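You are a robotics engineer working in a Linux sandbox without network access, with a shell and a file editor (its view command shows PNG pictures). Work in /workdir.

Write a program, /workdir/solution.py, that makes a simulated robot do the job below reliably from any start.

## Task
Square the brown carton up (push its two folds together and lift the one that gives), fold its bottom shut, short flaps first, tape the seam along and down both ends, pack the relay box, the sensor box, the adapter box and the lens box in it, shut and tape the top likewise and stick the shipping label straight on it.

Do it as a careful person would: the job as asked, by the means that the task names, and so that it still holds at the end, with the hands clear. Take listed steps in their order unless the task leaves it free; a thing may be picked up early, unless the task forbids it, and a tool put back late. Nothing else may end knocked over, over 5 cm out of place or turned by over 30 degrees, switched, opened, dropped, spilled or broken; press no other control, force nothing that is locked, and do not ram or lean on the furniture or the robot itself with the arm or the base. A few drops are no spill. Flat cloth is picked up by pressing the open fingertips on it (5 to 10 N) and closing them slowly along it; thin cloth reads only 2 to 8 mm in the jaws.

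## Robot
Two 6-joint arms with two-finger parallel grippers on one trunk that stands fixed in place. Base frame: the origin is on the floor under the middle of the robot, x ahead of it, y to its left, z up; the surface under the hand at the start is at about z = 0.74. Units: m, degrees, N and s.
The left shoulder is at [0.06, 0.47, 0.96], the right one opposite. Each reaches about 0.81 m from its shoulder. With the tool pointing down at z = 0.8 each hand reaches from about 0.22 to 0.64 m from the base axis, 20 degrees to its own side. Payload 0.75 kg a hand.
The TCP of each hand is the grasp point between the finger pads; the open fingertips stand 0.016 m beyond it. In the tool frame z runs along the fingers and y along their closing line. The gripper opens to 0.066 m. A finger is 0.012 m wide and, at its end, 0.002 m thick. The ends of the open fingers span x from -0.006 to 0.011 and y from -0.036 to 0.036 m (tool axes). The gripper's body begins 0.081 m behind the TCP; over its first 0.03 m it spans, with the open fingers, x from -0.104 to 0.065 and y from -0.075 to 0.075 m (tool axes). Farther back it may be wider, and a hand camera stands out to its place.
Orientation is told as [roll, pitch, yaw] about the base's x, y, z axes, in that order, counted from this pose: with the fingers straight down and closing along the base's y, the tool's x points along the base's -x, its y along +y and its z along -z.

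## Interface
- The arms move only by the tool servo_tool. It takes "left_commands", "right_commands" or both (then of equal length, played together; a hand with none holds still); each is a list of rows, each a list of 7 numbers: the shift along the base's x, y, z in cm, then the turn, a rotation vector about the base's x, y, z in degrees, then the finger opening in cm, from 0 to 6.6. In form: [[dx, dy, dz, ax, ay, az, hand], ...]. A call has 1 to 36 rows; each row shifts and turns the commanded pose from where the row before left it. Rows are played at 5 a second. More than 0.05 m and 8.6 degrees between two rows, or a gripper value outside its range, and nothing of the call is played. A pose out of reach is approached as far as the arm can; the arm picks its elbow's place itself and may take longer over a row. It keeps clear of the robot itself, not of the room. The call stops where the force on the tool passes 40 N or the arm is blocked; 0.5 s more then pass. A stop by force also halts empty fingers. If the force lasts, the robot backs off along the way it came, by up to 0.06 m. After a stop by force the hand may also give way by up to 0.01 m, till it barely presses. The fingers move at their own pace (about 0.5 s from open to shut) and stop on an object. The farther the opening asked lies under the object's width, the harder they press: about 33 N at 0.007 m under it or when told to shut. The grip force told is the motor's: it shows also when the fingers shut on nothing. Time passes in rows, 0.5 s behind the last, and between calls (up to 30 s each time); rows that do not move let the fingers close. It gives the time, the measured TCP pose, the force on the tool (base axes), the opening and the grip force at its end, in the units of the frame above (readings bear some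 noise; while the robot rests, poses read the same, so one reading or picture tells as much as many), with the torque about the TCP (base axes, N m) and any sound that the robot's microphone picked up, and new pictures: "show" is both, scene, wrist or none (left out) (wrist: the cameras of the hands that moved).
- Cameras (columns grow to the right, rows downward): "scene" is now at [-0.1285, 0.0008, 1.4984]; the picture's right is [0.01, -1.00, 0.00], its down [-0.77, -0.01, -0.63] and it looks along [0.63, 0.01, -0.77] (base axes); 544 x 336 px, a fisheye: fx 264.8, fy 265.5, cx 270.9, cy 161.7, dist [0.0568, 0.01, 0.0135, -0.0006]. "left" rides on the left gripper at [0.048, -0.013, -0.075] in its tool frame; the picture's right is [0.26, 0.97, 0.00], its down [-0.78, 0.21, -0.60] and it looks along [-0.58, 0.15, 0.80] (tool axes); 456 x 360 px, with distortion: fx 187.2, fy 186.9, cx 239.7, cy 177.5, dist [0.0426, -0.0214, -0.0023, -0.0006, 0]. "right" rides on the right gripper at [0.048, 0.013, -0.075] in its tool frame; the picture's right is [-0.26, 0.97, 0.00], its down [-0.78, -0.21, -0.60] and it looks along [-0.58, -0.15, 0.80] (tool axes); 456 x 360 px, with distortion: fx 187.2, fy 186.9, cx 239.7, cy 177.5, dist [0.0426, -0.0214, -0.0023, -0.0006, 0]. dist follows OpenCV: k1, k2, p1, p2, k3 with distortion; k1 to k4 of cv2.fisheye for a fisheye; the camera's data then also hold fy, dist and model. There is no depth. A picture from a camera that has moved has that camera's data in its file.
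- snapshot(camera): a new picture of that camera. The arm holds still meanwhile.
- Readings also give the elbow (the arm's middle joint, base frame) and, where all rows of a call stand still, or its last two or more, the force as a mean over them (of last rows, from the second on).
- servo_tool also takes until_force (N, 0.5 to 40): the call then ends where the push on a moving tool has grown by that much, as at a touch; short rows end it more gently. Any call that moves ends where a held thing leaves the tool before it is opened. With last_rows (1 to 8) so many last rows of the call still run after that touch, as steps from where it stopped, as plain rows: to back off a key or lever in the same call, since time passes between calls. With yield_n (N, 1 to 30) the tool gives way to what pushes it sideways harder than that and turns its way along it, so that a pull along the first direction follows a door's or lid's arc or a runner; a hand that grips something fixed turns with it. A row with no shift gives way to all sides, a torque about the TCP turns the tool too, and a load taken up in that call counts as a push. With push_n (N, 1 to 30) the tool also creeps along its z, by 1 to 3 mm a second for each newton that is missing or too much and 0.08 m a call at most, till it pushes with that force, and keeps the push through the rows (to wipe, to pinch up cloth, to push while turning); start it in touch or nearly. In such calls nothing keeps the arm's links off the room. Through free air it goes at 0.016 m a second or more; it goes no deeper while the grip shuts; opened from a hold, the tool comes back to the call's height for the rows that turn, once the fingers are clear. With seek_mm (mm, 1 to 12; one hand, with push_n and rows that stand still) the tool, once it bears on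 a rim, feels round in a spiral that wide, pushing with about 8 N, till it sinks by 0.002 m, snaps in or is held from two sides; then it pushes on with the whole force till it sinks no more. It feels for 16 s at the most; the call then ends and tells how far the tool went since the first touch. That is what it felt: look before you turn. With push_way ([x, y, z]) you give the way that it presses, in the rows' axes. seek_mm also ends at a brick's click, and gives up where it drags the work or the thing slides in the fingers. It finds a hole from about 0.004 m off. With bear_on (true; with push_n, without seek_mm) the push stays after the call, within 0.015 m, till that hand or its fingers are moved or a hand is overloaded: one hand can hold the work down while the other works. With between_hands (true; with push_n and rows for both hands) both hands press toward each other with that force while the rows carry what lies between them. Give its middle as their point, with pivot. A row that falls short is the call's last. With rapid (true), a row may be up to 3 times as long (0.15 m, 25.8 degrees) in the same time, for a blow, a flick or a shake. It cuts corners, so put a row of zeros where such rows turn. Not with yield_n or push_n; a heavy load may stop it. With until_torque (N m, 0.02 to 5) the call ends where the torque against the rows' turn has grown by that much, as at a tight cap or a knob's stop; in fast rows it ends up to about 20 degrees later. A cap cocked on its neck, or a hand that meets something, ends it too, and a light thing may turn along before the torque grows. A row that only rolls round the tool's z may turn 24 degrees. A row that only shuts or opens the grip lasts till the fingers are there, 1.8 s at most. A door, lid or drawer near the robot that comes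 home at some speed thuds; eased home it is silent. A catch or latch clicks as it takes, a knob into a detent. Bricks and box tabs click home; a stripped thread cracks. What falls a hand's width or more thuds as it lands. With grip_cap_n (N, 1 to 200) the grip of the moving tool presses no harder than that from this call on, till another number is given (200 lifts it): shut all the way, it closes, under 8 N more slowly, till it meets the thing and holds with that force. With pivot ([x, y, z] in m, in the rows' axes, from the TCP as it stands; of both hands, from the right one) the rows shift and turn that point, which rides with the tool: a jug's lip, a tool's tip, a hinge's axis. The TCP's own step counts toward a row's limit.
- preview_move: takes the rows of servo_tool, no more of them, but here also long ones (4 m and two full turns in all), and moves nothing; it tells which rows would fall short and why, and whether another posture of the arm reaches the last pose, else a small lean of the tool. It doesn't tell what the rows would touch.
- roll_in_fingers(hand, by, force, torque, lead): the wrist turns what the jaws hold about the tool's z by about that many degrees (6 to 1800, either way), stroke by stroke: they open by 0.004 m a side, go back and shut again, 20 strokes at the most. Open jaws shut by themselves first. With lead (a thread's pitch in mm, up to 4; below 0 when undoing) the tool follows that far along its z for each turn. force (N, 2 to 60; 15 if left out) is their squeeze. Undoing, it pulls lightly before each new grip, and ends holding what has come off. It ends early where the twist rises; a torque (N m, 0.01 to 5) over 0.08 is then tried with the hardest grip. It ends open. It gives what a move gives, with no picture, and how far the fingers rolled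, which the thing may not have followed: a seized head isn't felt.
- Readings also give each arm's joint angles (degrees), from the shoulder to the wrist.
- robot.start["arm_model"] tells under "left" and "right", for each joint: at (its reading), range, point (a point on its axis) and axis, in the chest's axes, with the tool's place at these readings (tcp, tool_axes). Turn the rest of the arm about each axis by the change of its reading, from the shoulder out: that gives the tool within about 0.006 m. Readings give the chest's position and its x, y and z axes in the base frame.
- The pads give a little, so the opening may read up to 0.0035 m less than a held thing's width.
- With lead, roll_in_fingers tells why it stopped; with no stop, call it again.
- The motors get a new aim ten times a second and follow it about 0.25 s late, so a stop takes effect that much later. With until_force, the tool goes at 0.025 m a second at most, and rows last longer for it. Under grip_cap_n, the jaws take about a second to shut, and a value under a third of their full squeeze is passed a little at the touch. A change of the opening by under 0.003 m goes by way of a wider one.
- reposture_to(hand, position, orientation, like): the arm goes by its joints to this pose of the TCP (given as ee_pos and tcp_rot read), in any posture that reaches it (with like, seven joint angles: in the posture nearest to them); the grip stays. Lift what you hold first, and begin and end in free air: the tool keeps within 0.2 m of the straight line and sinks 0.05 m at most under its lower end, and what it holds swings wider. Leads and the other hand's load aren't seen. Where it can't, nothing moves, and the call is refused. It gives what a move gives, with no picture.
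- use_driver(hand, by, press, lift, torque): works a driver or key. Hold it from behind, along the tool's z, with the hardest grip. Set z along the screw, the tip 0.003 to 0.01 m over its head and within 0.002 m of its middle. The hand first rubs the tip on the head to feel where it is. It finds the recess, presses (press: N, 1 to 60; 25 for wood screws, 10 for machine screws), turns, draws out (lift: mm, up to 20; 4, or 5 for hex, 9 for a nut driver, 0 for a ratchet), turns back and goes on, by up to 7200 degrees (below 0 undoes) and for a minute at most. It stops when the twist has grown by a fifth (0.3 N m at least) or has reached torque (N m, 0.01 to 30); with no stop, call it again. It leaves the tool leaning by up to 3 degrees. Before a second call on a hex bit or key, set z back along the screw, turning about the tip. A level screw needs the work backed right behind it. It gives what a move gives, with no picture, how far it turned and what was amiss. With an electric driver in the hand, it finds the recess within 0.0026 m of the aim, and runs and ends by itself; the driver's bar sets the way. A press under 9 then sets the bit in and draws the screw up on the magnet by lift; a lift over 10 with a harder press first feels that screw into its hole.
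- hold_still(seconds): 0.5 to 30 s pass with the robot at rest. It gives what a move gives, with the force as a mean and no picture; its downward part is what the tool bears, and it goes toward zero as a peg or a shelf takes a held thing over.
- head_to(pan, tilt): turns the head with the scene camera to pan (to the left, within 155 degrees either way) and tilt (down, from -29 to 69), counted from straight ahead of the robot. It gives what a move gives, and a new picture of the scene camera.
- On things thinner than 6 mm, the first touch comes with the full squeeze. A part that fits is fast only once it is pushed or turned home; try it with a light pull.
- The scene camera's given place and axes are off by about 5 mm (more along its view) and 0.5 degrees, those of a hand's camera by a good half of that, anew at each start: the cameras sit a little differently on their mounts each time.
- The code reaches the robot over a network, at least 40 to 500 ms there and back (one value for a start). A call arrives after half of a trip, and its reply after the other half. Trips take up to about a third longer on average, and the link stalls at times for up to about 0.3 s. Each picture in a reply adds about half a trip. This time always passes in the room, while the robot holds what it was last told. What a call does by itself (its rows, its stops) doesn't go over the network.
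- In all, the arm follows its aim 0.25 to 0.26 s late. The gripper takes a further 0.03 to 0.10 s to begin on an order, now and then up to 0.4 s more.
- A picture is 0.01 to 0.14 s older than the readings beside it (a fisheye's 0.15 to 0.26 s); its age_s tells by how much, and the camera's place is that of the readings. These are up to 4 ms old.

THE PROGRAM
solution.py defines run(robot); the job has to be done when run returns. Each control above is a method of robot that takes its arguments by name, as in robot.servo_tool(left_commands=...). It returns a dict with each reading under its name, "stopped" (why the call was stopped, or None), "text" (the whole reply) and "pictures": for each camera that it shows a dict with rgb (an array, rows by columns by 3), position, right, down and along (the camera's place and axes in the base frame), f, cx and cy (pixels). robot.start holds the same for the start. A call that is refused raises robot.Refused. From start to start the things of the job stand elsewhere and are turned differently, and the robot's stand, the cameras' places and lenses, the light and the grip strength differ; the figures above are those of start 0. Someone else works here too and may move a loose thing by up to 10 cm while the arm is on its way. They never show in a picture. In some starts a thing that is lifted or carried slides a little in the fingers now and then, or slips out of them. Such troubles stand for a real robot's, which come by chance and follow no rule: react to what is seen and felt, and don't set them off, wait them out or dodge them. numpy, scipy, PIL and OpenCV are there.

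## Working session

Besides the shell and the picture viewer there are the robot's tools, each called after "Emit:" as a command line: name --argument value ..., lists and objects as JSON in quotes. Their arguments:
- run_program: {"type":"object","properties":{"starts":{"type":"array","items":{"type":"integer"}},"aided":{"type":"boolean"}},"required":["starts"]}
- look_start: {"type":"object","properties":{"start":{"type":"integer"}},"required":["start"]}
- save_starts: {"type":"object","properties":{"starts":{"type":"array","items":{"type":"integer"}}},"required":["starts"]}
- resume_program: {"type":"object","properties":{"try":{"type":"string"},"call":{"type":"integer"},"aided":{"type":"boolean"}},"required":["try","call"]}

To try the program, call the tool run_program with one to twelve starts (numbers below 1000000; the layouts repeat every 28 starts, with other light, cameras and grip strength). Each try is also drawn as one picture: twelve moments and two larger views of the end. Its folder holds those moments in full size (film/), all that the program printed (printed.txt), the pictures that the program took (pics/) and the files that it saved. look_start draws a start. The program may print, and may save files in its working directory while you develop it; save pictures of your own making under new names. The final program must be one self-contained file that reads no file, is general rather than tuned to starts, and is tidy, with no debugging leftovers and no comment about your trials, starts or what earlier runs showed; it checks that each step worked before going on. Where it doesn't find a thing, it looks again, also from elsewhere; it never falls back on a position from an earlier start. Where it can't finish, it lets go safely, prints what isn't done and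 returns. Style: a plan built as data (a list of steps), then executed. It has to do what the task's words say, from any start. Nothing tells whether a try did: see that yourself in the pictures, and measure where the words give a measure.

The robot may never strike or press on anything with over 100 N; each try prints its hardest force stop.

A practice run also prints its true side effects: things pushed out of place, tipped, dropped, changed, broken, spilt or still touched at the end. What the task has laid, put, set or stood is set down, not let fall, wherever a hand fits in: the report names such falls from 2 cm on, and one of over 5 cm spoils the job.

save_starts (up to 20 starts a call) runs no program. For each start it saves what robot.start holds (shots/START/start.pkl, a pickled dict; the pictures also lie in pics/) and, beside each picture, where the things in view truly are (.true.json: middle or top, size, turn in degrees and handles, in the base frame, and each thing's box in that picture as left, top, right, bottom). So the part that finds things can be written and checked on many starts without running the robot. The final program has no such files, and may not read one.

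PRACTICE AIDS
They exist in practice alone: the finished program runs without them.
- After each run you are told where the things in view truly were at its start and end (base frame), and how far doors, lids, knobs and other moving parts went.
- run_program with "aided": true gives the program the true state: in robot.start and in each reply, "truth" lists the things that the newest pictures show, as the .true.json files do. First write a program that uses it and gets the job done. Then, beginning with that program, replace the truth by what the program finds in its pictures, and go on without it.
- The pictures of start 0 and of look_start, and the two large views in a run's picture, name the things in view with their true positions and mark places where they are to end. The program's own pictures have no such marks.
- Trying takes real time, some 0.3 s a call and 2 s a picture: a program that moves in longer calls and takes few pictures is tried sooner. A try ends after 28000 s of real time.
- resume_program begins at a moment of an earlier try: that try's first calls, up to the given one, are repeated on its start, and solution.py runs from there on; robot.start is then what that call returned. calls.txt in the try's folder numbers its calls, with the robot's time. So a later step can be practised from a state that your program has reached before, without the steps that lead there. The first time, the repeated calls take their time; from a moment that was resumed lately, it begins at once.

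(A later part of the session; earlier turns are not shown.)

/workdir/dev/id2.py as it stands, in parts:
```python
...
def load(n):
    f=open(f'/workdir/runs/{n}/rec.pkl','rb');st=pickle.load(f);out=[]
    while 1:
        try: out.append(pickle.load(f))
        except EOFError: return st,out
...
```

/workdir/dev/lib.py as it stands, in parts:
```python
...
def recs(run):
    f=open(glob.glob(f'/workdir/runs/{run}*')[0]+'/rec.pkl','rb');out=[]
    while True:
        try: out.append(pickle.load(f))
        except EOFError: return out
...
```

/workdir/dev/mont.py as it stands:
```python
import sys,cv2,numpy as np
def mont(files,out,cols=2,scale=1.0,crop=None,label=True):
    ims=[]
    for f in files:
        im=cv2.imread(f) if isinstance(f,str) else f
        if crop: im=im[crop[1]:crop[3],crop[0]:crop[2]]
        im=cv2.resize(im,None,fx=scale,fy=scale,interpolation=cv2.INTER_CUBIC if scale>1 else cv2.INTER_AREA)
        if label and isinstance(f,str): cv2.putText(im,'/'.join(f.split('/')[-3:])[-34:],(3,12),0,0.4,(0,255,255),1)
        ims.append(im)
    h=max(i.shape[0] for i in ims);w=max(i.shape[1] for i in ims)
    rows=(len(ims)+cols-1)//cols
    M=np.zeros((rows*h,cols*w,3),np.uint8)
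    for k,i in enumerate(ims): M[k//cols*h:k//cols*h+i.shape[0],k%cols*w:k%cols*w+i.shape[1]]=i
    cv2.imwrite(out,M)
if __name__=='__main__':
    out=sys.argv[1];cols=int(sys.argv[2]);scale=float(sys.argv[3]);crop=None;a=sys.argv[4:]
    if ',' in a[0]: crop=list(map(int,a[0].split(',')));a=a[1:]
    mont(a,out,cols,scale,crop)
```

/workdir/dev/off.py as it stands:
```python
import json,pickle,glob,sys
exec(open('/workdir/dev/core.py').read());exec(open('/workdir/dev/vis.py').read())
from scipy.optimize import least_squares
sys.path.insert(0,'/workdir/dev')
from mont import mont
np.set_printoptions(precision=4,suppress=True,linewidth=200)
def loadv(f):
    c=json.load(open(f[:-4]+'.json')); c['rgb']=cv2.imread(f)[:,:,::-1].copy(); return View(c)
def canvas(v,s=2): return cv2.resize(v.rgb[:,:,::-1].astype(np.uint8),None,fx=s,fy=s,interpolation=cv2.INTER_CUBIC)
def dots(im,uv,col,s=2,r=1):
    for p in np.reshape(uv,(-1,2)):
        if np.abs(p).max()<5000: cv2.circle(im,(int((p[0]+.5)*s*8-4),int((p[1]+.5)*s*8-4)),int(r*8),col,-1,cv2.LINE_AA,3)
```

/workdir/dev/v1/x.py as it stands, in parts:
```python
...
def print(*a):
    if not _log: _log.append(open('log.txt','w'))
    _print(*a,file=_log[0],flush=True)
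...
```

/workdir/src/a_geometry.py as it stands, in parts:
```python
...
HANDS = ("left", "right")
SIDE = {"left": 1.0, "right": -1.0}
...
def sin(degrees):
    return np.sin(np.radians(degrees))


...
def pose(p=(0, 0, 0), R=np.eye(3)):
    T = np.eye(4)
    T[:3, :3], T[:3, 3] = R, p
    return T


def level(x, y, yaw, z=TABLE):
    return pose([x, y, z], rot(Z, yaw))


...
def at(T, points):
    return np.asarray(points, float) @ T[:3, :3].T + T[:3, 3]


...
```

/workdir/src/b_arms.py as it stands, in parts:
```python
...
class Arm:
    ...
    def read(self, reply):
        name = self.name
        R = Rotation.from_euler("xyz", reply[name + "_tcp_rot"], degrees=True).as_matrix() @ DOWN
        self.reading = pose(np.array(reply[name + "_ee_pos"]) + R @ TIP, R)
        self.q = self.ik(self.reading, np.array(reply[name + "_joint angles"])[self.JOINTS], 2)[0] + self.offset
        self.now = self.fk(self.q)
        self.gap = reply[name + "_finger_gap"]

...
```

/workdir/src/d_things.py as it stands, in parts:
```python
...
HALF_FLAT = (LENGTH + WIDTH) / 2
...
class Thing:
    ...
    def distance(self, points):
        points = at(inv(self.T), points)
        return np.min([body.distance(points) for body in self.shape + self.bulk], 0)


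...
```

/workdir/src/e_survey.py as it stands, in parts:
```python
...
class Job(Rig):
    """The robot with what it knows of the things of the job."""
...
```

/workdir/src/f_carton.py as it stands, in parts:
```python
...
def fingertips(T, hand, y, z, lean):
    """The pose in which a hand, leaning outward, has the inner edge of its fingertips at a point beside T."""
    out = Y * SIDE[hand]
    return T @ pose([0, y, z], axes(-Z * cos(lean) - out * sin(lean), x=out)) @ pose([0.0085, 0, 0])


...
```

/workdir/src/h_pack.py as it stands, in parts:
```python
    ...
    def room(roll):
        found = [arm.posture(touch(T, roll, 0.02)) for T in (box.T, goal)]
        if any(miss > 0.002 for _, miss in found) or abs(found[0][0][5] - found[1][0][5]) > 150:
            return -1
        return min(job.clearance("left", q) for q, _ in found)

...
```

```bash
cd /workdir; for s in 22 1 4 9 13; do echo "--- $s"; sed -n '/== square/,$p' runs/044_start$s/log.txt | cut -c1-190; done
```

```text
--- 22
#44 == square the carton up t=80 15:54:15
#47   see carton (409.6 -44.1 740.0 y0.2) q0.95 n147  bb:0 bt:0 bw:178 ft:0 lb:0 lt:0 lw:2 rb:-0 rt:-0 rw:2
#49   see carton (392.3 -52.1 740.0 y-0.3) q0.88 n136  bb:0 bt:0 bw:178 fb:0 lb:0 lt:0 lw:2 rb:0 rt:-0 rw:2
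#52   see carton (392.7 -52.3 740.0 y-0.1) q0.95 n175  bb:0 bt:0 bw:178 lb:0 lt:0 lw:2 rb:0 rt:-0 rw:2
#53   grips [  3.2 176.2   5.1]F27 [   2.6 -178.4    8.1]F22
#54   grips [  3.1 176.1   6.4]F11 [   2.  -169.8   56.5]F15
#55 opening {(2, 0): 67, (2, 1): 66, (11.0, 1): 78, (22, 1): 113} 20.3
#56   ! ['stopped in row 9 (left hand): the force on the tool passed its limit at 40 N (the readings are from after the stop); the commanded pose is now the mea']
#56 TROUBLE a move was stopped (stopped in row 9 (left hand): the force on the tool passed its limit at 40 N (the readings are from after the stop); the commanded pose is now the measured on
#56 END t=110 15:55:00
--- 1
#44 == square the carton up t=81 15:54:54
#47   see carton (420.6 -63.0 740.0 y2.6) q0.91 n135  bb:0 bt:0 bw:178 ft:0 lb:0 lt:0 lw:2 rb:-0 rt:-0
#49   see carton (399.9 -47.5 740.0 y-7.8) q0.97 n147  bb:0 bt:0 bw:178 fb:0 lb:0 lt:0 lw:2 rb:0 rt:-0
#50 route right 8 0 0.003 [0.056 0.015]
#52   see carton (399.9 -47.4 740.0 y-8.0) q0.96 n181  bb:0 bt:0 bw:178 lb:0 lt:0 lw:2 rb:0 rt:-0
#53   ! ['stopped in row 11 (right hand): the force on the tool passed its limit at 40 N (the readings are from after the stop); the commanded pose is now the m']
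#55   see carton (399.9 -47.7 740.0 y-7.9) q0.96 n180  bt:0 bw:178 ft:0 lb:0 lt:0 lw:2 rb:0 rt:-0
#56 resync left [0.011 1.007] [ 34.  31.  93.  24.  49. -79.] [ 34.  31.  93.  24.  49. -79.]
#57 route right 8 0 0.001 [0.012 0.015]
#59   see carton (399.9 -47.4 740.0 y-8.0) q0.95 n179  bt:0 bw:178 ft:0 lb:0 lt:0 lw:2 rb:0 rt:-0
#60   grips [ -2.3 172.    3.8]F25 [   1.6 -174.2   15.3]F20
#61   grips [ -6.8 164.6   5. ]F17 [   0.8 -157.9   69.4]F9
#62 opening {(2, 0): 156, (2, 1): 100, (11.0, 1): 87, (22, 1): 96} 2.0
#65   see carton (397.4 -66.6 740.0 y-5.9) q0.90 n170  bb:0 bt:0 bw:178 lb:0 lt:0 lw:2 rb:0 rt:0
#66 route right 8 0 0.001 [0.012 0.038]
#68   see carton (397.6 -66.4 740.0 y-5.8) q0.96 n149  bb:0 bt:0 bw:178 ft:0 lb:0 lt:0 lw:2 rb:0 rt:0
#70   see carton (399.5 -48.6 740.0 y-7.9) q0.95 n147  bb:0 bt:0 bw:178 fb:0 lb:0 lt:0 lw:2 rb:0 rt:0
#71 route right 8 0 0.003 [0.056 0.015]
#73   see carton (399.3 -48.9 740.0 y-8.1) q0.97 n183  bb:0 bt:0 bw:178 lb:0 lt:0 lw:2 rb:0 rt:0
#74   grips [ -1.2 175.4   3.8]F26 [   2.3 -176.1   13.4]F22
#75   grips [ -6.8 164.4   5.8]F16 [   1.3 -157.7   69.7]F8
#76 opening {(2, 0): 156, (2, 1): 100, (11.0, 1): 104, (22, 1): 88} 2.0
#79   see carton (396.0 -68.5 740.0 y-6.9) q0.92 n174  bb:0 bt:0 bw:178 lb:0 lt:0 lw:2 rb:0 rt:0
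#80 route right 8 0 0.001 [0.013 0.039]
#82   see carton (396.1 -68.4 740.0 y-6.7) q0.97 n155  bt:0 bw:178 fb:0 ft:0 lb:0 lt:0 lw:2 rb:0 rt:0
#84   see carton (398.9 -48.1 740.0 y-7.7) q0.96 n149  bb:0 bt:0 bw:178 fb:0 lb:0 lt:0 lw:2 rb:0 rt:0
#85 route right 8 0 0.003 [0.056 0.015]
#87   see carton (398.6 -48.2 740.0 y-7.9) q0.95 n178  bb:0 bt:0 bw:178 lb:0 lt:0 lw:2 rb:0 rt:0
#88   grips [ -1.8 173.4   3.6]F18 [   0.6 -174.2   14.5]F15
#89   grips [ -5.9 167.3   4.9]F15 [   1.7 -160.4   68.4]F8
#90 opening {(2, 0): 155, (2, 1): 148, (11.0, 1): 113, (22, 1): 105} 2.0
#93   see carton (395.7 -62.5 740.0 y-8.6) q0.94 n178  bb:0 bt:0 bw:178 lb:0 lt:0 lw:2 rb:0 rt:0
#94 route right 8 0 0.0 [0.013 0.046]
#96   see carton (395.8 -62.3 740.0 y-8.4) q0.98 n155  bt:0 bw:178 fb:0 ft:0 lb:0 lt:0 lw:2 rb:0 rt:0
#98   see carton (398.2 -48.6 740.0 y-8.3) q0.94 n147  bb:0 bt:0 bw:178 fb:0 lb:0 lt:0 lw:2 rb:0 rt:0
#99 route right 8 0 0.003 [0.056 0.015]
#101   see carton (398.0 -48.9 740.0 y-8.5) q0.98 n185  bb:0 bt:0 bw:178 lb:0 lt:0 lw:2 rb:0 rt:0
#102   grips [ -1.9 172.2   3.5]F24 [   0.8 -174.4   15.8]F20
#103   grips [ -7.5 164.    4.9]F18 [   0.6 -157.5   70.1]F8
#104 opening {(2, 0): 159, (2, 1): 110, (11.0, 1): 106, (22, 1): 98} 2.0
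#107   see carton (393.9 -69.8 740.0 y-7.0) q0.93 n177  bb:0 bt:0 bw:178 lb:0 lt:0 lw:2 rb:0 rt:0
#108 route right 16 0 0.003 [0.015 0.039]
#110   see carton (394.1 -69.7 740.0 y-6.8) q0.96 n153  bt:0 bw:178 fb:0 ft:0 lb:0 lt:0 lw:2 rb:0 rt:0
#112   see carton (398.8 -48.6 740.0 y-8.1) q0.94 n147  bb:0 bt:0 bw:178 fb:0 lb:0 lt:0 lw:2 rb:0 rt:0
#113 route right 8 0 0.003 [0.056 0.015]
#115   see carton (398.4 -49.4 740.0 y-8.4) q0.97 n183  bb:0 bt:0 bw:178 lb:0 lt:0 lw:2 rb:0 rt:0
#116   grips [ -2.  174.8   3.8]F28 [   1.5 -176.6   13.6]F22
#117   grips [ -9.1 161.5   5.7]F17 [  -0.  -157.3   70.4]F9
#118 opening {(2, 0): 159, (2, 1): 99, (11.0, 1): 88, (22, 1): 94} 2.0
#121   see carton (391.8 -71.6 740.0 y-6.9) q0.93 n176  bb:0 bt:0 bw:178 lb:0 lt:0 lw:2 rb:0 rt:0
#122 route right 16 0 0.003 [0.014 0.039]
#124   see carton (391.7 -71.7 740.0 y-6.8) q0.96 n151  bb:0 bt:0 bw:178 fb:0 lb:0 lt:0 lw:2 rb:0 rt:0
#126   see carton (399.0 -48.7 740.0 y-8.2) q0.95 n147  bb:0 bt:0 bw:178 fb:0 lb:0 lt:0 lw:2 rb:0 rt:0
#127 route right 8 0 0.003 [0.056 0.015]
#129   see carton (398.5 -49.1 740.0 y-8.6) q0.93 n175  bb:0 bt:0 bw:178 lb:0 lt:0 lw:2 rb:0 rt:0
#130   grips [ -2.5 172.6   3.8]F22 [   1.3 -174.1   15. ]F17
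#131   grips [ -7.2 164.8   4.6]F16 [   0.8 -159.    68.9]F8
#132 opening {(2, 0): 155, (2, 1): 140, (11.0, 1): 113, (22, 1): 107} 2.0
#135   see carton (394.7 -66.9 740.0 y-8.8) q0.93 n175  bb:0 bt:0 bw:178 lb:0 lt:0 lw:2 rb:0 rt:0
#135 TROUBLE the fold does not give
#135 END t=245 15:59:26
--- 4
#44 == square the carton up t=85 15:54:23
#47   see carton (358.3 -53.3 740.0 y8.4) q0.80 n122  bb:0 bt:0 bw:178 lb:0 lt:0 lw:2 rb:-0 rt:-0 rw:2
#49   see carton (380.8 -45.8 740.0 y2.7) q0.97 n152  bt:0 bw:178 ft:0 lb:0 lt:0 lw:2 rb:0 rt:0 rw:2
#52   see carton (381.0 -46.3 740.0 y2.3) q0.98 n186  bt:0 bw:178 lb:0 lt:0 lw:2 rb:0 rt:0 rw:2
#53   grips [  1.5 177.1   4.5]F27 [   1.7 -178.     7.5]F22
#54   grips [  2.1 176.2   5.7]F10 [   2.3 -169.1   58.3]F13
#55 opening {(2, 0): 70, (2, 1): 58, (11.0, 1): 71, (22, 1): 118} 21.3
#56   ! ['stopped in row 9 (left hand): the force on the tool passed its limit at 40 N (the readings are from after the stop); the commanded pose is now the mea']
#56 TROUBLE a move was stopped (stopped in row 9 (left hand): the force on the tool passed its limit at 40 N (the readings are from after the stop); the commanded pose is now the measured on
#56 END t=120 15:55:13
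--- 9
#45 == square the carton up t=84 15:54:22
#48   see carton (393.8 -51.0 740.0 y13.8) q0.88 n212  bt:0 bw:178 ft:0 lb:0 lt:0 lw:2 rb:-0 rt:-0 rw:2
#50   see carton (390.8 -42.4 740.0 y1.1) q0.86 n134  bb:0 bw:178 fb:0 lb:0 lt:0 lw:2 rb:0 rt:-0 rw:2
#53   see carton (391.0 -42.9 740.0 y0.9) q0.85 n159  bt:0 bw:178 lb:0 lt:0 lw:2 rb:0 rt:-0 rw:2
#54   grips [  1.  177.3   2.8]F24 [   0.1 -174.8    8.6]F15
#55   grips [  0.3 176.8   4. ]F12 [   1.2 -168.1   59.9]F14
#56 opening {(2, 0): 67, (2, 1): 59, (11.0, 1): 92, (22, 1): 75} 15.0
#59   see carton (389.0 -45.1 740.0 y1.2) q0.82 n153  bt:0 bw:178 lb:0 lt:0 lw:2 rb:0 rt:-0 rw:2
#62   see carton (388.9 -45.1 740.0 y1.1) q0.83 n155  bb:0 bw:178 lb:0 lt:0 lw:2 rb:0 rt:-0 rw:2
#63   grips [ -0.2 176.8   3.1]F26 [  -0.5 -175.9    9.4]F18
#64   grips [  0.2 176.1   4.1]F11 [   1.1 -165.7   60.8]F12
#65 opening {(2, 0): 77, (2, 1): 60, (11.0, 1): 62, (22, 1): 99} 22.3
#66   ! ['stopped in row 11 (left hand): the force on the tool passed its limit at 40 N (the readings are from after the stop); the commanded pose is now the me']
#66 TROUBLE a move was stopped (stopped in row 11 (left hand): the force on the tool passed its limit at 40 N (the readings are from after the stop); the commanded pose is now the measured o
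#66 END t=134 15:55:41
--- 13
#44 == square the carton up t=88 15:55:04
#47   see carton (369.6 -85.1 740.0 y-16.0) q0.91 n131  bb:0 bt:0 bw:178 ft:0 lb:0 lt:0 lw:2 rb:-0 rt:-0 rw:2
#48   ! ['stopped in row 7 (right hand): the force on the tool passed its limit at 40 N (the readings are from after the stop); the commanded pose is now the me']
#48 TROUBLE a move was stopped (stopped in row 7 (right hand): the force on the tool passed its limit at 40 N (the readings are from after the stop); the commanded pose is now the measured o
#48 END t=107 15:55:18
```

```bash
cd /workdir; sed -n '/== square/,$p' runs/044_start0/log.txt | cut -c1-190
```

```text
#45 == square the carton up t=83 15:54:20
#48   see carton (400.1 -43.8 740.0 y13.1) q0.92 n154  bt:0 bw:178 fb:0 lb:0 lt:0 lw:2 rb:-0 rt:-0 rw:2
#50   see carton (393.3 -53.3 740.0 y1.3) q0.97 n151  bb:0 bw:178 fb:0 lb:0 lt:0 lw:2 rb:0 rt:-0 rw:2
#53   see carton (393.3 -52.9 740.0 y1.3) q0.95 n148  bb:0 bt:0 bw:178 lb:0 lt:0 lw:2 rb:0 rt:-0 rw:2
#55   see carton (389.5 -52.7 740.0 y-0.3) q0.93 n145  bb:0 bt:0 bw:178 lb:0 lt:0 lw:2 rb:0 rt:0 rw:2
#56 route right 8 0 0.003 [0.055 0.015]
#58   see carton (389.6 -52.8 740.0 y-0.5) q0.95 n177  bb:0 bw:178 lb:0 lt:0 lw:2 rb:0 rt:0 rw:2
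#59   grips [ -2.3 174.4   3.3]F22 [   2.9 -178.1    6.8]F19
#60   grips [ -0.5 177.8   4.4]F11 [   1.5 -168.2   56.6]F13
#61 opening {(2, 0): 98, (2, 1): 77, (11.0, 1): 125, (22, 1): 86} 12.1
#64   see carton (390.8 -55.7 740.0 y-0.5) q0.97 n181  bt:0 bw:178 lb:0 lt:0 lw:2 rb:0 rt:0 rw:2
#65 route right 8 0 0.003 [0.007 0.015]
#67   see carton (390.8 -55.3 740.0 y-0.5) q0.99 n185  bt:0 bw:178 lb:0 lt:0 lw:2 rb:0 rt:0 rw:2
#68   grips [ -1.3 172.8   3.4]F21 [   3.4 -179.2    7.4]F22
#69   grips [ -1.1 176.4   4.5]F11 [   1.1 -168.5   56.8]F13
#70 opening {(2, 0): 98, (2, 1): 73, (11.0, 1): 120, (22, 1): 105} 14.9
#73   see carton (393.9 -56.2 740.0 y-0.5) q0.97 n180  bw:178 fb:0 lb:-0 lt:0 lw:2 rb:0 rt:0 rw:2
#74 route right 8 0 0.003 [0.006 0.046]
#76   see carton (393.9 -55.7 740.0 y-0.3) q0.96 n154  bb:0 bt:0 bw:178 lb:-0 lt:0 lw:2 rb:0 rt:0 rw:2
#78   see carton (390.5 -52.7 740.0 y-0.3) q0.94 n149  bb:0 bt:0 bw:178 lb:-0 lt:0 lw:2 rb:0 rt:0 rw:2
#79 route right 8 0 0.003 [0.055 0.015]
#81   see carton (390.6 -52.9 740.0 y-0.6) q1.00 n186  bt:0 bw:178 lb:-0 lt:0 lw:2 rb:0 rt:0 rw:2
#82   grips [ -2.1 175.6   3.2]F27 [   2.2 -176.4    6. ]F20
#83   grips [ -1.4 175.6   4.1]F12 [   0.9 -166.2   57.5]F13
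#84 opening {(2, 0): 74, (2, 1): 63, (11.0, 1): 77, (22, 1): 128} 21.3
#87   83: bb:0 bt:0 bw:100 lb:-0 lw:80 rb:0 rt:-0 rw:80
#91   see carton (396.2 -57.0 740.0 y-0.2) q0.93 n169 err [ 0. -1.] -0 bb:0 bt:0 bw:88 lb:-0 lt:0 lw:92 rb:0 rt:0 rw:92
#91 == stand it bottom up t=188 15:57:22
#92 route right 0 -15 0.007 [0.042 0.029]
#94   see carton (396.2 -56.7 740.0 y-0.0) q0.95 n172 err [ 0. -1.] -0 bb:0 bt:0 bw:88 lb:-0 lt:0 lw:92 rb:0 rt:0 rw:92
#98   see carton (365.1 -48.2 740.0 y10.1) q0.89 n189 err [ 0. -0.] -1 bb:0 bw:90 fb:0 lb:-0 lt:0 lw:90 rb:0 rt:0 rw:90
#98 == fold the short bottom flaps t=205 15:57:57
#98 route left 0 -15 0.003 [0.046 0.023]
#99 route right 0 -15 0.003 [0.048 0.023]
#101   see carton (364.9 -48.2 740.0 y10.0) q0.88 n191 err [-0. -0.] -1 bb:0 bw:90 fb:0 lb:-0 lt:0 lw:90 rb:0 rt:0 rw:90
#104 == fold the long bottom flaps t=227 15:58:33
#104 route left 8 -15 0.011 [0.043 0.059]
#107   see carton (366.6 -47.4 740.0 y10.9) q0.90 n179 err [ 3. -1.] -0 bb:0 bt:0 bw:91 fb:0 lb:81 lt:0 lw:89 rb:81 rw:89
#117   see carton (371.3 -42.3 740.0 y12.3) q0.95 n168 err [3. 4.] -1 bb:90 bt:1 bw:88 fb:90 ft:1 lb:90 lt:0 lw:92 rb:90
#117 == tape the bottom seam from one end t=267 15:59:51
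#118   see tape gun (597.4 -358.3 769.0 y2.4) q0.93 n89 
#120   see tape gun (597.4 -357.1 769.0 y2.8) q0.92 n77 err [ 4. -2.] -0
#124   held [-180.   33.  -15.] g49 tw-0.2 q0.70 gap21.8 [ 2.  0. -3.]
#126   see carton (371.7 -42.3 740.0 y12.4) q0.94 n170 err [3. 4.] -1 bb:90 bt:1 bw:88 fb:90 lb:90 lt:0 lw:92 rb:90
#128   held [-181.   33.  -16.] g48 tw0.4 q0.72 gap21.8 [ 3.  1. -0.]
#129    wall [  -4. -122.  -48.] 
#130    press [  -5. -120.  -48.] heard: rip
#132   held [-179.   33.  -17.] g50 tw-1.2 q0.67 gap21.8 [ 4.  1. -1.]
#133   ! ['heard: rip, rip']
#133    middle [-2. -2. 11.] heard: rip, rip
#136   ! ['heard: snap']
#138   see carton (371.6 -41.9 740.0 y12.7) q0.92 n182 err [3. 3.] -0 bb:90 bt:1 bw:88 fb:90 ft:1 lb:90 lt:0 lw:92
#138 == turn the carton a quarter round t=315 16:01:48
#139 route right 8 0 0.003 [0.034 0.025]
#141   held [-180.   33.  -17.] g49 tw0.3 q0.74 gap21.8 [ 4.  2. -1.]
#144   see carton (388.7 -51.0 740.0 y95.6) q0.86 n173 err [ 1. -0.] -0 bb:90 bt:1 bw:88 fb:90 lb:90 lw:92 rb:90 rw:92
#144 == turn it another quarter t=332 16:02:20
#144 IK travel left 0.0022 [  35.   63.    8.   31.   90. -136.]
#145 route right 8 0 0.003 [0.023 0.025]
#147   held [-180.   33.  -17.] g49 tw0.2 q0.73 gap21.8 [ 5.  2. -0.]
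#147 IK left 0.0324 [  35.   69.    3.   32.   96. -133.]
#148   ! ['left hand out of reach, approached as far as the arm can: row 29 (row 29: the arm is stretched; short by 0.005 m and 3.0 degrees)']
#150   see carton (441.7 -88.7 740.0 y18.6) q0.47 n92 err [ 38. -18.] 2 bb:90 bt:-1 bw:88 fb:90 ft:2 lb:90 lt:0 lw:92
#150 look again for carton
#153   see carton (441.4 -88.7 740.0 y18.7) q0.46 n90 err [ 37. -18.] 2 bb:90 bt:-1 bw:88 fb:90 ft:2 lb:90 lt:0 lw:92
#155   see carton (383.0 -98.9 740.0 y20.1) q0.44 n118 err [-21. -28.] 3 bb:90 bt:-1 bw:88 fb:90 lb:90 lt:0 lw:92 rw:92
#155 TROUBLE the carton is not to be seen as it should be
#155 END t=359 16:03:12
```

```bash
cd /workdir
cat > /tmp/a.py <<'EOF'
exec(open('/workdir/dev/lib.py').read())
for run,k in(('044_start22',56),('044_start4',56),('044_start9',66),('044_start0',85)):
    R=recs(run)
    for j in (k-3,k-2,k):
        n,kw,r=R[j];print(run,j,n,len(kw.get('left_commands',[])),[ (r[h+'_ee_pos'],r[h+'_tcp_rot'],r[h+'_wrist_force']) for h in HANDS])
R=recs('044_start22');print(R[56][2]['text'][:900]);print(np.array(R[56][1]['left_commands'])[:12].round(2))
print(R[55][2]['left_joint angles'],R[56][2]['left_joint angles'])
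EOF
python3 /tmp/a.py; cat dev/p1.py; cat dev/fing.py; ls runs/044_start22 runs/044_start22/film
```

```text
044_start22 53 servo_tool 12 [([0.3965, 0.1323, 0.7585], [1.2, -12.2, -90.8], [-8.7, 23.3, 11.2]), ([0.3987, -0.2448, 0.7611], [0.2, -32.0, 85.9], [-7.5, -18.3, 10.4])]
044_start22 54 servo_tool 11 [([0.3964, 0.1333, 0.7591], [1.5, -16.3, -90.6], [10.8, -0.8, 0.8]), ([0.3968, -0.2333, 0.8114], [0.5, -24.9, 86.2], [-2.6, -12.7, -6.6])]
044_start22 56 servo_tool 21 [([0.4018, 0.1158, 0.7593], [1.4, -26.8, -90.9], [1.8, -1.6, -0.5]), ([0.3985, -0.2284, 0.8615], [-0.4, -20.9, 86.7], [2.9, -0.7, 5.9])]
044_start4 53 servo_tool 12 [([0.3735, 0.1421, 0.7571], [0.5, -11.4, -88.8], [-8.1, 22.1, 12.4]), ([0.3967, -0.238, 0.7625], [-0.8, -32.5, 89.6], [-3.8, -17.7, 12.1])]
044_start4 54 servo_tool 11 [([0.3738, 0.1421, 0.7575], [0.7, -15.7, -88.6], [10.1, -0.5, -0.1]), ([0.3943, -0.2259, 0.8149], [-0.3, -26.1, 89.8], [-1.0, -12.0, -5.7])]
044_start4 56 servo_tool 21 [([0.3766, 0.1283, 0.758], [0.7, -25.0, -88.5], [-0.6, -1.6, 2.6]), ([0.3939, -0.218, 0.8617], [-0.6, -22.0, 90.5], [3.1, -0.4, 6.1])]
044_start9 63 servo_tool 12 [([0.385, 0.139, 0.7575], [0.1, -11.7, -86.9], [-9.4, 21.9, 10.0]), ([0.3901, -0.2355, 0.758], [-5.3, -33.3, 101.2], [-7.2, -14.9, 7.1])]
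044_start9 64 servo_tool 11 [([0.3852, 0.1392, 0.7578], [-0.2, -15.8, -86.6], [10.2, -0.4, -3.1]), ([0.3928, -0.2236, 0.8119], [-3.7, -23.4, 100.4], [1.7, -9.8, -6.8])]
044_start9 66 servo_tool 21 [([0.3913, 0.1124, 0.7585], [-0.8, -28.8, -86.3], [1.4, -3.6, 1.8]), ([0.3968, -0.222, 0.8698], [-3.9, -17.6, 100.1], [3.7, 0.1, 5.4])]
044_start0 82 servo_tool 11 [([0.386, 0.1317, 0.7559], [0.8, -10.1, -93.4], [-10.1, 24.4, 4.2]), ([0.3849, -0.2383, 0.7574], [-0.9, -27.6, 94.0], [-8.3, -16.4, 7.4])]
044_start0 83 servo_tool 12 [([0.3855, 0.1325, 0.7557], [1.0, -14.6, -93.3], [10.6, -3.1, -4.6]), ([0.3842, -0.2293, 0.8091], [-0.8, -23.3, 93.7], [-1.9, -11.2, -6.6])]
044_start0 85 servo_tool 21 [([0.3854, 0.0643, 0.7547], [0.4, -43.6, -93.1], [3.2, 3.4, 9.5]), ([0.3899, -0.189, 0.9048], [-1.8, -8.6, 92.9], [-9.0, -11.2, 15.2])]
clock: 110.4
left_ee_pos: [0.4018, 0.1158, 0.7593]
left_tcp_rot: [1.4, -26.8, -90.9]
left_wrist_force: [1.8, -1.6, -0.5]
left_ft_torque: [0.01, -0.06, 0.09]
left_finger_gap: 0.0387
left_gripper_force: 0.1
left_joint angles: [38.0, 37.4, 0.0, 100.9, 42.5, 30.6, -87.6]
left_elbow: [0.2408, 0.3289, 1.1619]
right_ee_pos: [0.3985, -0.2284, 0.8615]
right_tcp_rot: [-0.4, -20.9, 86.7]
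right_wrist_force: [2.9, -0.7, 5.9]
right_ft_torque: [-0.24, 0.31, 0.17]
right_finger_gap: 0.0349
right_gripper_force: 0.1
right_joint angles: [27.1, 15.6, 0.0, 112.5, 26.1, 43.8, -77.4]
right_elbow: [0.183, -0.4069, 1.233]
left joints allow a turn about the tool's z of: [80.0, -260.0]
right joints allow a turn about the tool's z of: [250.0, -90.0]
chest position: [0.0, -0.0001, 0.96]
chest axes: [[1.0, -0.0001, 0.0], [0.0001, 1.0, 0.0], [0.0, 0.0, 1.0]]
head pan, tilt: [0.0, 50.0]
stops so far: 1, the hardest at 4
[[ 0.04  0.2  -0.07 -1.11  0.09  0.02  3.5 ]
 [ 0.04  0.2  -0.07 -1.12  0.09  0.02  3.5 ]
 [ 0.04  0.19 -0.07 -1.14  0.08  0.02  3.5 ]
 [-0.11 -0.68 -1.4  -0.83  0.95 -0.23  3.5 ]
 [-0.03 -0.57 -0.03 -1.55  0.07 -0.06  3.5 ]
 [ 0.01 -0.53 -0.03 -1.56  0.06  0.02  3.5 ]
 [ 0.   -0.58 -0.02 -1.59  0.04 -0.    3.5 ]
 [ 0.   -0.58 -0.02 -1.6   0.04 -0.    3.5 ]
 [ 0.   -0.58 -0.02 -1.6   0.04 -0.    3.5 ]
 [ 0.   -0.58 -0.02 -1.6   0.03  0.    3.5 ]
 [ 0.   -0.58 -0.03 -1.6   0.03  0.    3.5 ]
 [-0.11 -0.6  -0.02 -1.67  0.31 -0.18  3.5 ]]
def side(h,a,u,v):
    s=SIDE[h];out=v*s
    R=axes(-Z*np.cos(np.radians(a))-out*np.sin(np.radians(a)),x=out)
    return lambda p:pose(p+R@np.array([.0085,0,0]),R)
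def frame(b):
    T=b.tr(names=[]); c=np.array(T['c inside']['top']); a=np.radians(T['c inside']['yaw']+90)
    u=np.array([np.cos(a),np.sin(a),0]);v=np.array([-u[1],u[0],0]);c=c+u*.045;c[2]=.74
    return c,u,v
def square(b,robot):
    b.up(robot.head_to(pan=0,tilt=50))
    b.repo('left',side('left',17,X,Y)(np.array([.4,.16,.88])));b.repo('right',side('right',17,X,Y)(np.array([.38,-.24,.88])))
    aL,aR,hL,hR=20,20,.002,.0087
    c,u,v=frame(b)
    L=c+v*.105+Z*hL;Q=c-v*.255+Z*hR;fl=side('left',aL,u,v);fr=side('right',aR,u,v)
    b.go(dict(left=fl(L+v*.01+Z*.06),right=fr(Q-v*.008+Z*.06),gl=.035,gr=.035),dict(left=fl(L+v*.01),right=fr(Q-v*.008),step=.015),dict(left=fl(L+v*.004),right=fr(Q-v*.004),n=2))
    r=b.go(dict(left=fl(L-v*.014),right=fr(Q+v*.014),step=.004),dict(right=fr(Q+v*.018+Z*.012),step=.004),dict(right=fr(Q+v*.02+Z*.025),step=.004))
    b.rep('right');b.tr(names=['c left wall'])
    def arc(th,slide,pre,rad,aL,aR):
        t=np.radians(th);B=c-v*(.105+slide)+Z*.0035
        return dict(left=side('left',aL,u,v)(L-v*(pre+slide)+Z*.001),right=side('right',aR,u,v)(B+rad*(-v*np.cos(t)+Z*np.sin(t))),step=.008)
    b.go(arc(18,0,.01,.14,20,20),arc(28,0,.006,.144,20,20),arc(40,.02,.004,.147,25,20),arc(50,.04,.004,.148,30,18))
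    b.rep('left');b.rep('right');b.tr(names=['c left wall','c inside'])
    b.go(arc(60,.06,.004,.149,35,15),arc(70,.08,.004,.149,40,12),arc(80,.08,.004,.148,45,10))
    b.rep('left');b.rep('right');b.tr(names=['c left wall','c inside'])
    b.go(arc(83,.08,.004,.14,45,10))
    b.rep('right')
    b.go(dict(left=shifted(b.goal['left'],v*.06+Z*.06)),dict(left=shifted(b.goal['left'],v*.12+Z*.2)))
    b.rep('right');b.tr(names=['c left wall','c inside'])
    def drag(*ths,rad=.142):
        b.go(*[dict(right=arc(t,.08,0,rad,0,10)['right'],step=.008) for t in ths])
        b.rep('right');b.tr(names=['c left wall','c inside'])
    drag(90,100);drag(110,120)
    drag(130,134)
    b.up(robot.hold_still(seconds=10))
    b.go(*[dict(right=arc(t,.08,0,.146,0,10)['right'],step=.015) for t in (130,120,110,100,90)],dict(right=arc(90,.08,0,.19,0,10)['right']))
exec(open('/workdir/dev/off.py').read())
ims=[]
for h in HANDS:
  for ys in(-.033,.033):
    acc=[]
    for s in range(28):
        st=pickle.load(open(f'shots/{s}/start.pkl','rb'));A=Arm(h,st);v=View(st['pictures'][h])
        T=A.reading@pose(-TIP)
        zz,xx=np.meshgrid(np.arange(.025,-.075,-.00025),np.arange(-.03,.045,.00025),indexing='ij')
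        g=sample(v.rgb.mean(2),v.project(at(T,np.stack([xx,0*xx+ys,zz],-1))));acc.append(np.minimum(g,110))
    im=cv2.cvtColor(np.uint8(np.clip((np.mean(acc,0)/110)**.6*255,0,255)),cv2.COLOR_GRAY2BGR)
    for z in np.arange(.02,-.075,-.01):
        r=int(round((.025-z)/.00025));cv2.putText(im,f'{z*1000:.0f}',(0,r),0,.35,(0,255,0),1)
        for x in np.arange(-.02,.045,.01): cv2.circle(im,(int(round((x+.03)/.00025)),r),1,(0,255,0) if abs(x)>1e-6 else (0,0,255),-1)
    ims.append(im)
mont(ims,'view/a.png',4,1)
runs/044_start22:
calls.txt
film
film.png
log.txt
pics
printed.txt
rec.pkl
solution.py

runs/044_start22/film:
00_0s.png
01_7s.png
02_22s.png
03_44s.png
04_57s.png
05_77s.png
06_82s.png
07_83s.png
08_85s.png
09_92s.png
10_100s.png
11_110s.pngTraceback (most recent call last):
  File "/tmp/a.py", line 7, in <module>
    print(R[55][2]['left_joint angles'],R[56][2]['left_joint angles'])
          ~~~~~~~~^^^^^^^^^^^^^^^^^^^^^
KeyError: 'left_joint angles'
```

```bash
cd /workdir; python3 dev/fing.py; python3 dev/mont.py view/b.png 3 0.8 runs/044_start1/film/0[456]*.png; ls runs/044_start1/film runs/044_start1/pics | head -60
```

```text
runs/044_start1/film:
00_0s.png
01_22s.png
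02_64s.png
03_85s.png
04_94s.png
05_120s.png
06_151s.png
07_180s.png
08_205s.png
09_220s.png
10_233s.png
11_245s.png

runs/044_start1/pics:
000_left.json
000_left.png
000_right.json
000_right.png
000_scene.json
000_scene.png
001_scene.json
001_scene.png
005_scene.json
005_scene.png
006_scene.json
006_scene.png
009_left.json
009_left.png
013_left.json
013_left.png
015_left.json
015_left.png
018_left.json
018_left.png
020_left.json
020_left.png
023_left.json
023_left.png
025_left.json
025_left.png
029_right.json
029_right.png
032_right.json
032_right.png
034_right.json
034_right.png
037_right.json
037_right.png
040_right.json
040_right.png
043_right.json
043_right.png
046_right.json
046_right.png
048_scene.json
048_scene.png
049_scene.json
049_scene.png
050_scene.json
```

View /workdir/view/a.png

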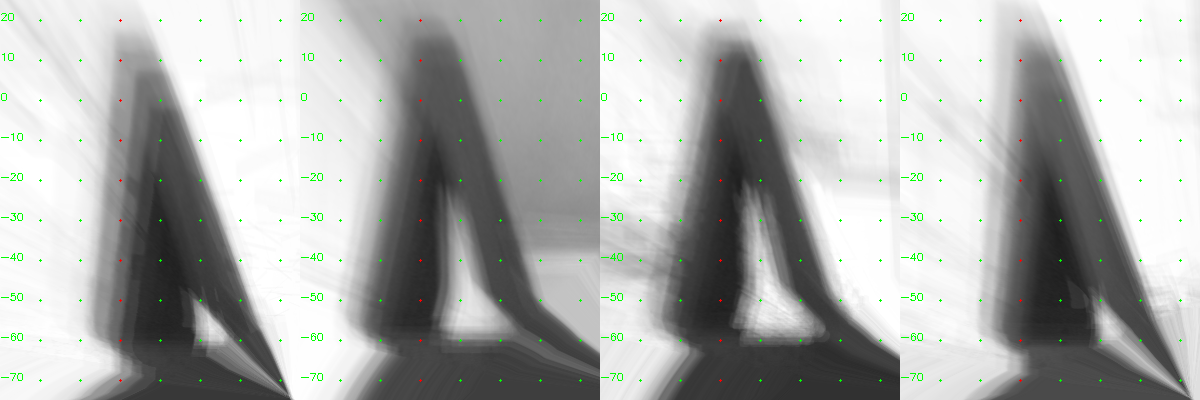

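View /workdir/view/b.png

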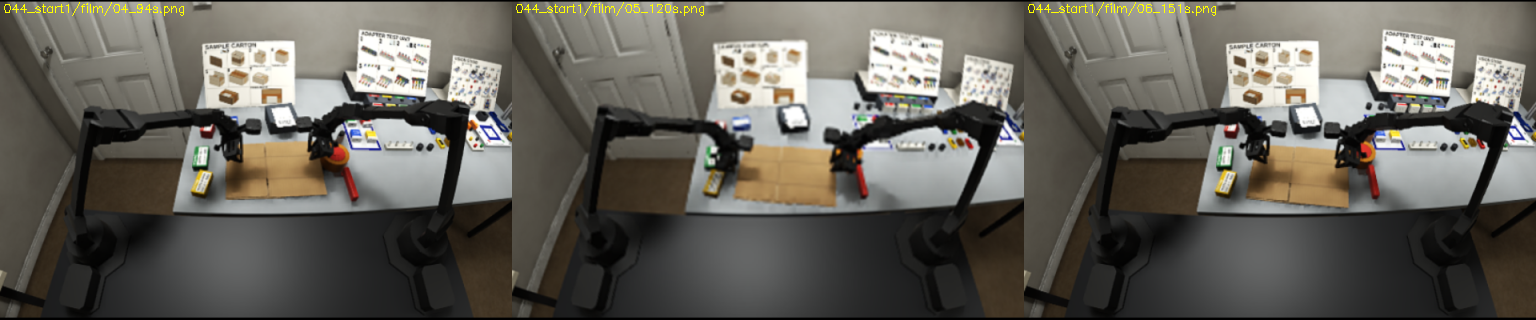

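```bash
cd /workdir; cat > dev/room.py <<'EOF'
exec(open('/workdir/dev/lib.py').read())
def job_of(ST):
    class F: start=pickle.load(open(f'/workdir/shots/{ST}/start.pkl','rb'))
    job=Job(F);TR={}
    for c in('scene','left','right'):
        for t in json.load(open(f'/workdir/shots/{ST}/pics/000_{c}.true.json'))['things']: TR.setdefault(t['name'],t)
    for thing in(job.carton,job.gun,job.label,*job.boxes.values()):
        t=TR.get({'tape gun':'red tape gun','label':'shipping label','carton':'brown carton'}.get(thing.name,thing.name))
        if t:
            T=level(*t['centre'][:2],t['yaw']+90*(thing.name in('label','carton')),thing.T[2,3])
            thing.T=T@pose({'carton':[0,-.075,0],'tape gun':[.1415,-.0495,0]}.get(thing.name,[0,0,0]));job.things.append(thing)
        else: print('no',thing.name,end=' ')
    return job
EOF
cat > /tmp/a.py <<'EOF'
exec(open('/workdir/dev/room.py').read())
def fing(g): return np.array([(.008+.35*d,s*(g/2+k*(.002+.36*d)),-d) for d in np.arange(0,.09,.012) for s in(-1,1) for k in(0,1)])
for st in range(18):
    job=job_of(st);others=[t for t in job.things if t is not job.carton];out=[]
    outline=np.array([(x,y*HALF_FLAT,.005) for x in np.linspace(-.125,.125,9) for y in(-1,1)]+[(x,y,.005) for y in np.linspace(-HALF_FLAT,HALF_FLAT,13) for x in(-.126,.126)])
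    for lean,g,xc in((31,.035,0),(31,.02,-.025),(31,0,-.03),(15,.02,-.025)):
        P=np.vstack([outline]+[at(fingertips(pose(xc*X),h,SIDE[h]*(HALF_FLAT+.006),.017*sin(l),l),fing(g)) for h,l in(('left',12),('right',lean))])
        pl=list(itertools.product(np.arange(.345,.42,.01),np.arange(-.16,.0,.006),range(-12,13,4)))
        Q=np.array([at(level(*p),P) for p in pl]);G=np.min([t.distance(Q) for t in others],0).min(1);k=G.argmax()
        out.append('%3.0f %s'%(G[k]*1000,np.round(pl[k],3)))
    print(st,*out)
EOF
python3 /tmp/a.py
```

```text
0   4 [ 0.355 -0.058  0.   ]   6 [ 0.365 -0.052  4.   ]   7 [ 0.375 -0.052  4.   ]  10 [ 0.365 -0.058  4.   ]
1   4 [  0.385  -0.04  -12.   ]   6 [ 0.415 -0.052 -8.   ]   7 [ 0.415 -0.046 -8.   ]   8 [ 0.355 -0.064  4.   ]
no carton 2  10 [ 0.355 -0.034 -4.   ]  11 [ 0.385 -0.034 -4.   ]  12 [ 0.385 -0.034 -4.   ]  12 [ 0.355 -0.046  4.   ]
no carton 3  11 [ 0.395 -0.034  0.   ]  12 [ 0.415 -0.04   4.   ]  12 [ 0.415 -0.04   4.   ]  12 [ 0.385 -0.058 12.   ]
4  12 [ 0.355 -0.04   0.   ]  12 [ 0.355 -0.04   0.   ]  12 [ 0.355 -0.04   0.   ]  12 [ 0.385 -0.046  4.   ]
5   8 [ 0.355 -0.034  0.   ]  11 [ 0.405 -0.028  0.   ]  12 [ 0.405 -0.028 -4.   ]  13 [ 0.375 -0.046  8.   ]
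6   1 [ 0.355 -0.052  0.   ]   1 [ 0.375 -0.046 12.   ]   4 [ 0.355 -0.046  4.   ]   9 [ 0.365 -0.058  8.   ]
no carton 7  13 [  0.385  -0.094 -12.   ]  23 [ 0.385 -0.088 -8.   ]  24 [ 0.355 -0.1    0.   ]  22 [ 0.365 -0.1   -4.   ]
no carton 8  11 [ 0.395 -0.04  -4.   ]  13 [ 0.415 -0.04  -4.   ]  15 [ 0.415 -0.034 -4.   ]  14 [ 0.415 -0.04  -4.   ]
9   9 [ 0.345 -0.16   0.   ]  10 [ 0.365 -0.088 -8.   ]  13 [ 0.345 -0.082  0.   ]  12 [ 0.395 -0.046  8.   ]
10   2 [ 0.415 -0.034 -8.   ]   2 [ 0.415 -0.034 -8.   ]   2 [ 0.415 -0.034 -8.   ]   3 [ 0.365 -0.058  8.   ]
no carton 11   9 [  0.375  -0.082 -12.   ]  22 [  0.395  -0.07  -12.   ]  24 [ 0.355 -0.088  0.   ]  20 [ 0.375 -0.076 -8.   ]
12   5 [ 0.355 -0.07  -4.   ]   9 [  0.375  -0.16  -12.   ]   9 [  0.375  -0.16  -12.   ]   9 [  0.375  -0.16  -12.   ]
13   9 [  0.375  -0.028 -12.   ]  11 [ 0.405 -0.028  4.   ]  11 [ 0.405 -0.028  4.   ]  16 [ 0.385 -0.04   8.   ]
14  14 [  0.385  -0.034 -12.   ]  13 [ 0.345 -0.052  0.   ]  16 [  0.385  -0.028 -12.   ]  19 [ 0.375 -0.058  8.   ]
15  10 [ 0.365 -0.1   -8.   ]  21 [ 0.365 -0.094 -4.   ]  24 [ 0.355 -0.094  0.   ]  20 [ 0.375 -0.088 -8.   ]
no carton 16  14 [ 0.365 -0.04   0.   ]  15 [ 0.375 -0.04  -4.   ]  20 [ 0.405 -0.034  0.   ]  22 [ 0.375 -0.052  4.   ]
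no carton 17  13 [ 0.345 -0.052  0.   ]  13 [ 0.345 -0.052  0.   ]  13 [ 0.345 -0.052  0.   ]  19 [ 0.375 -0.052  8.   ]
```

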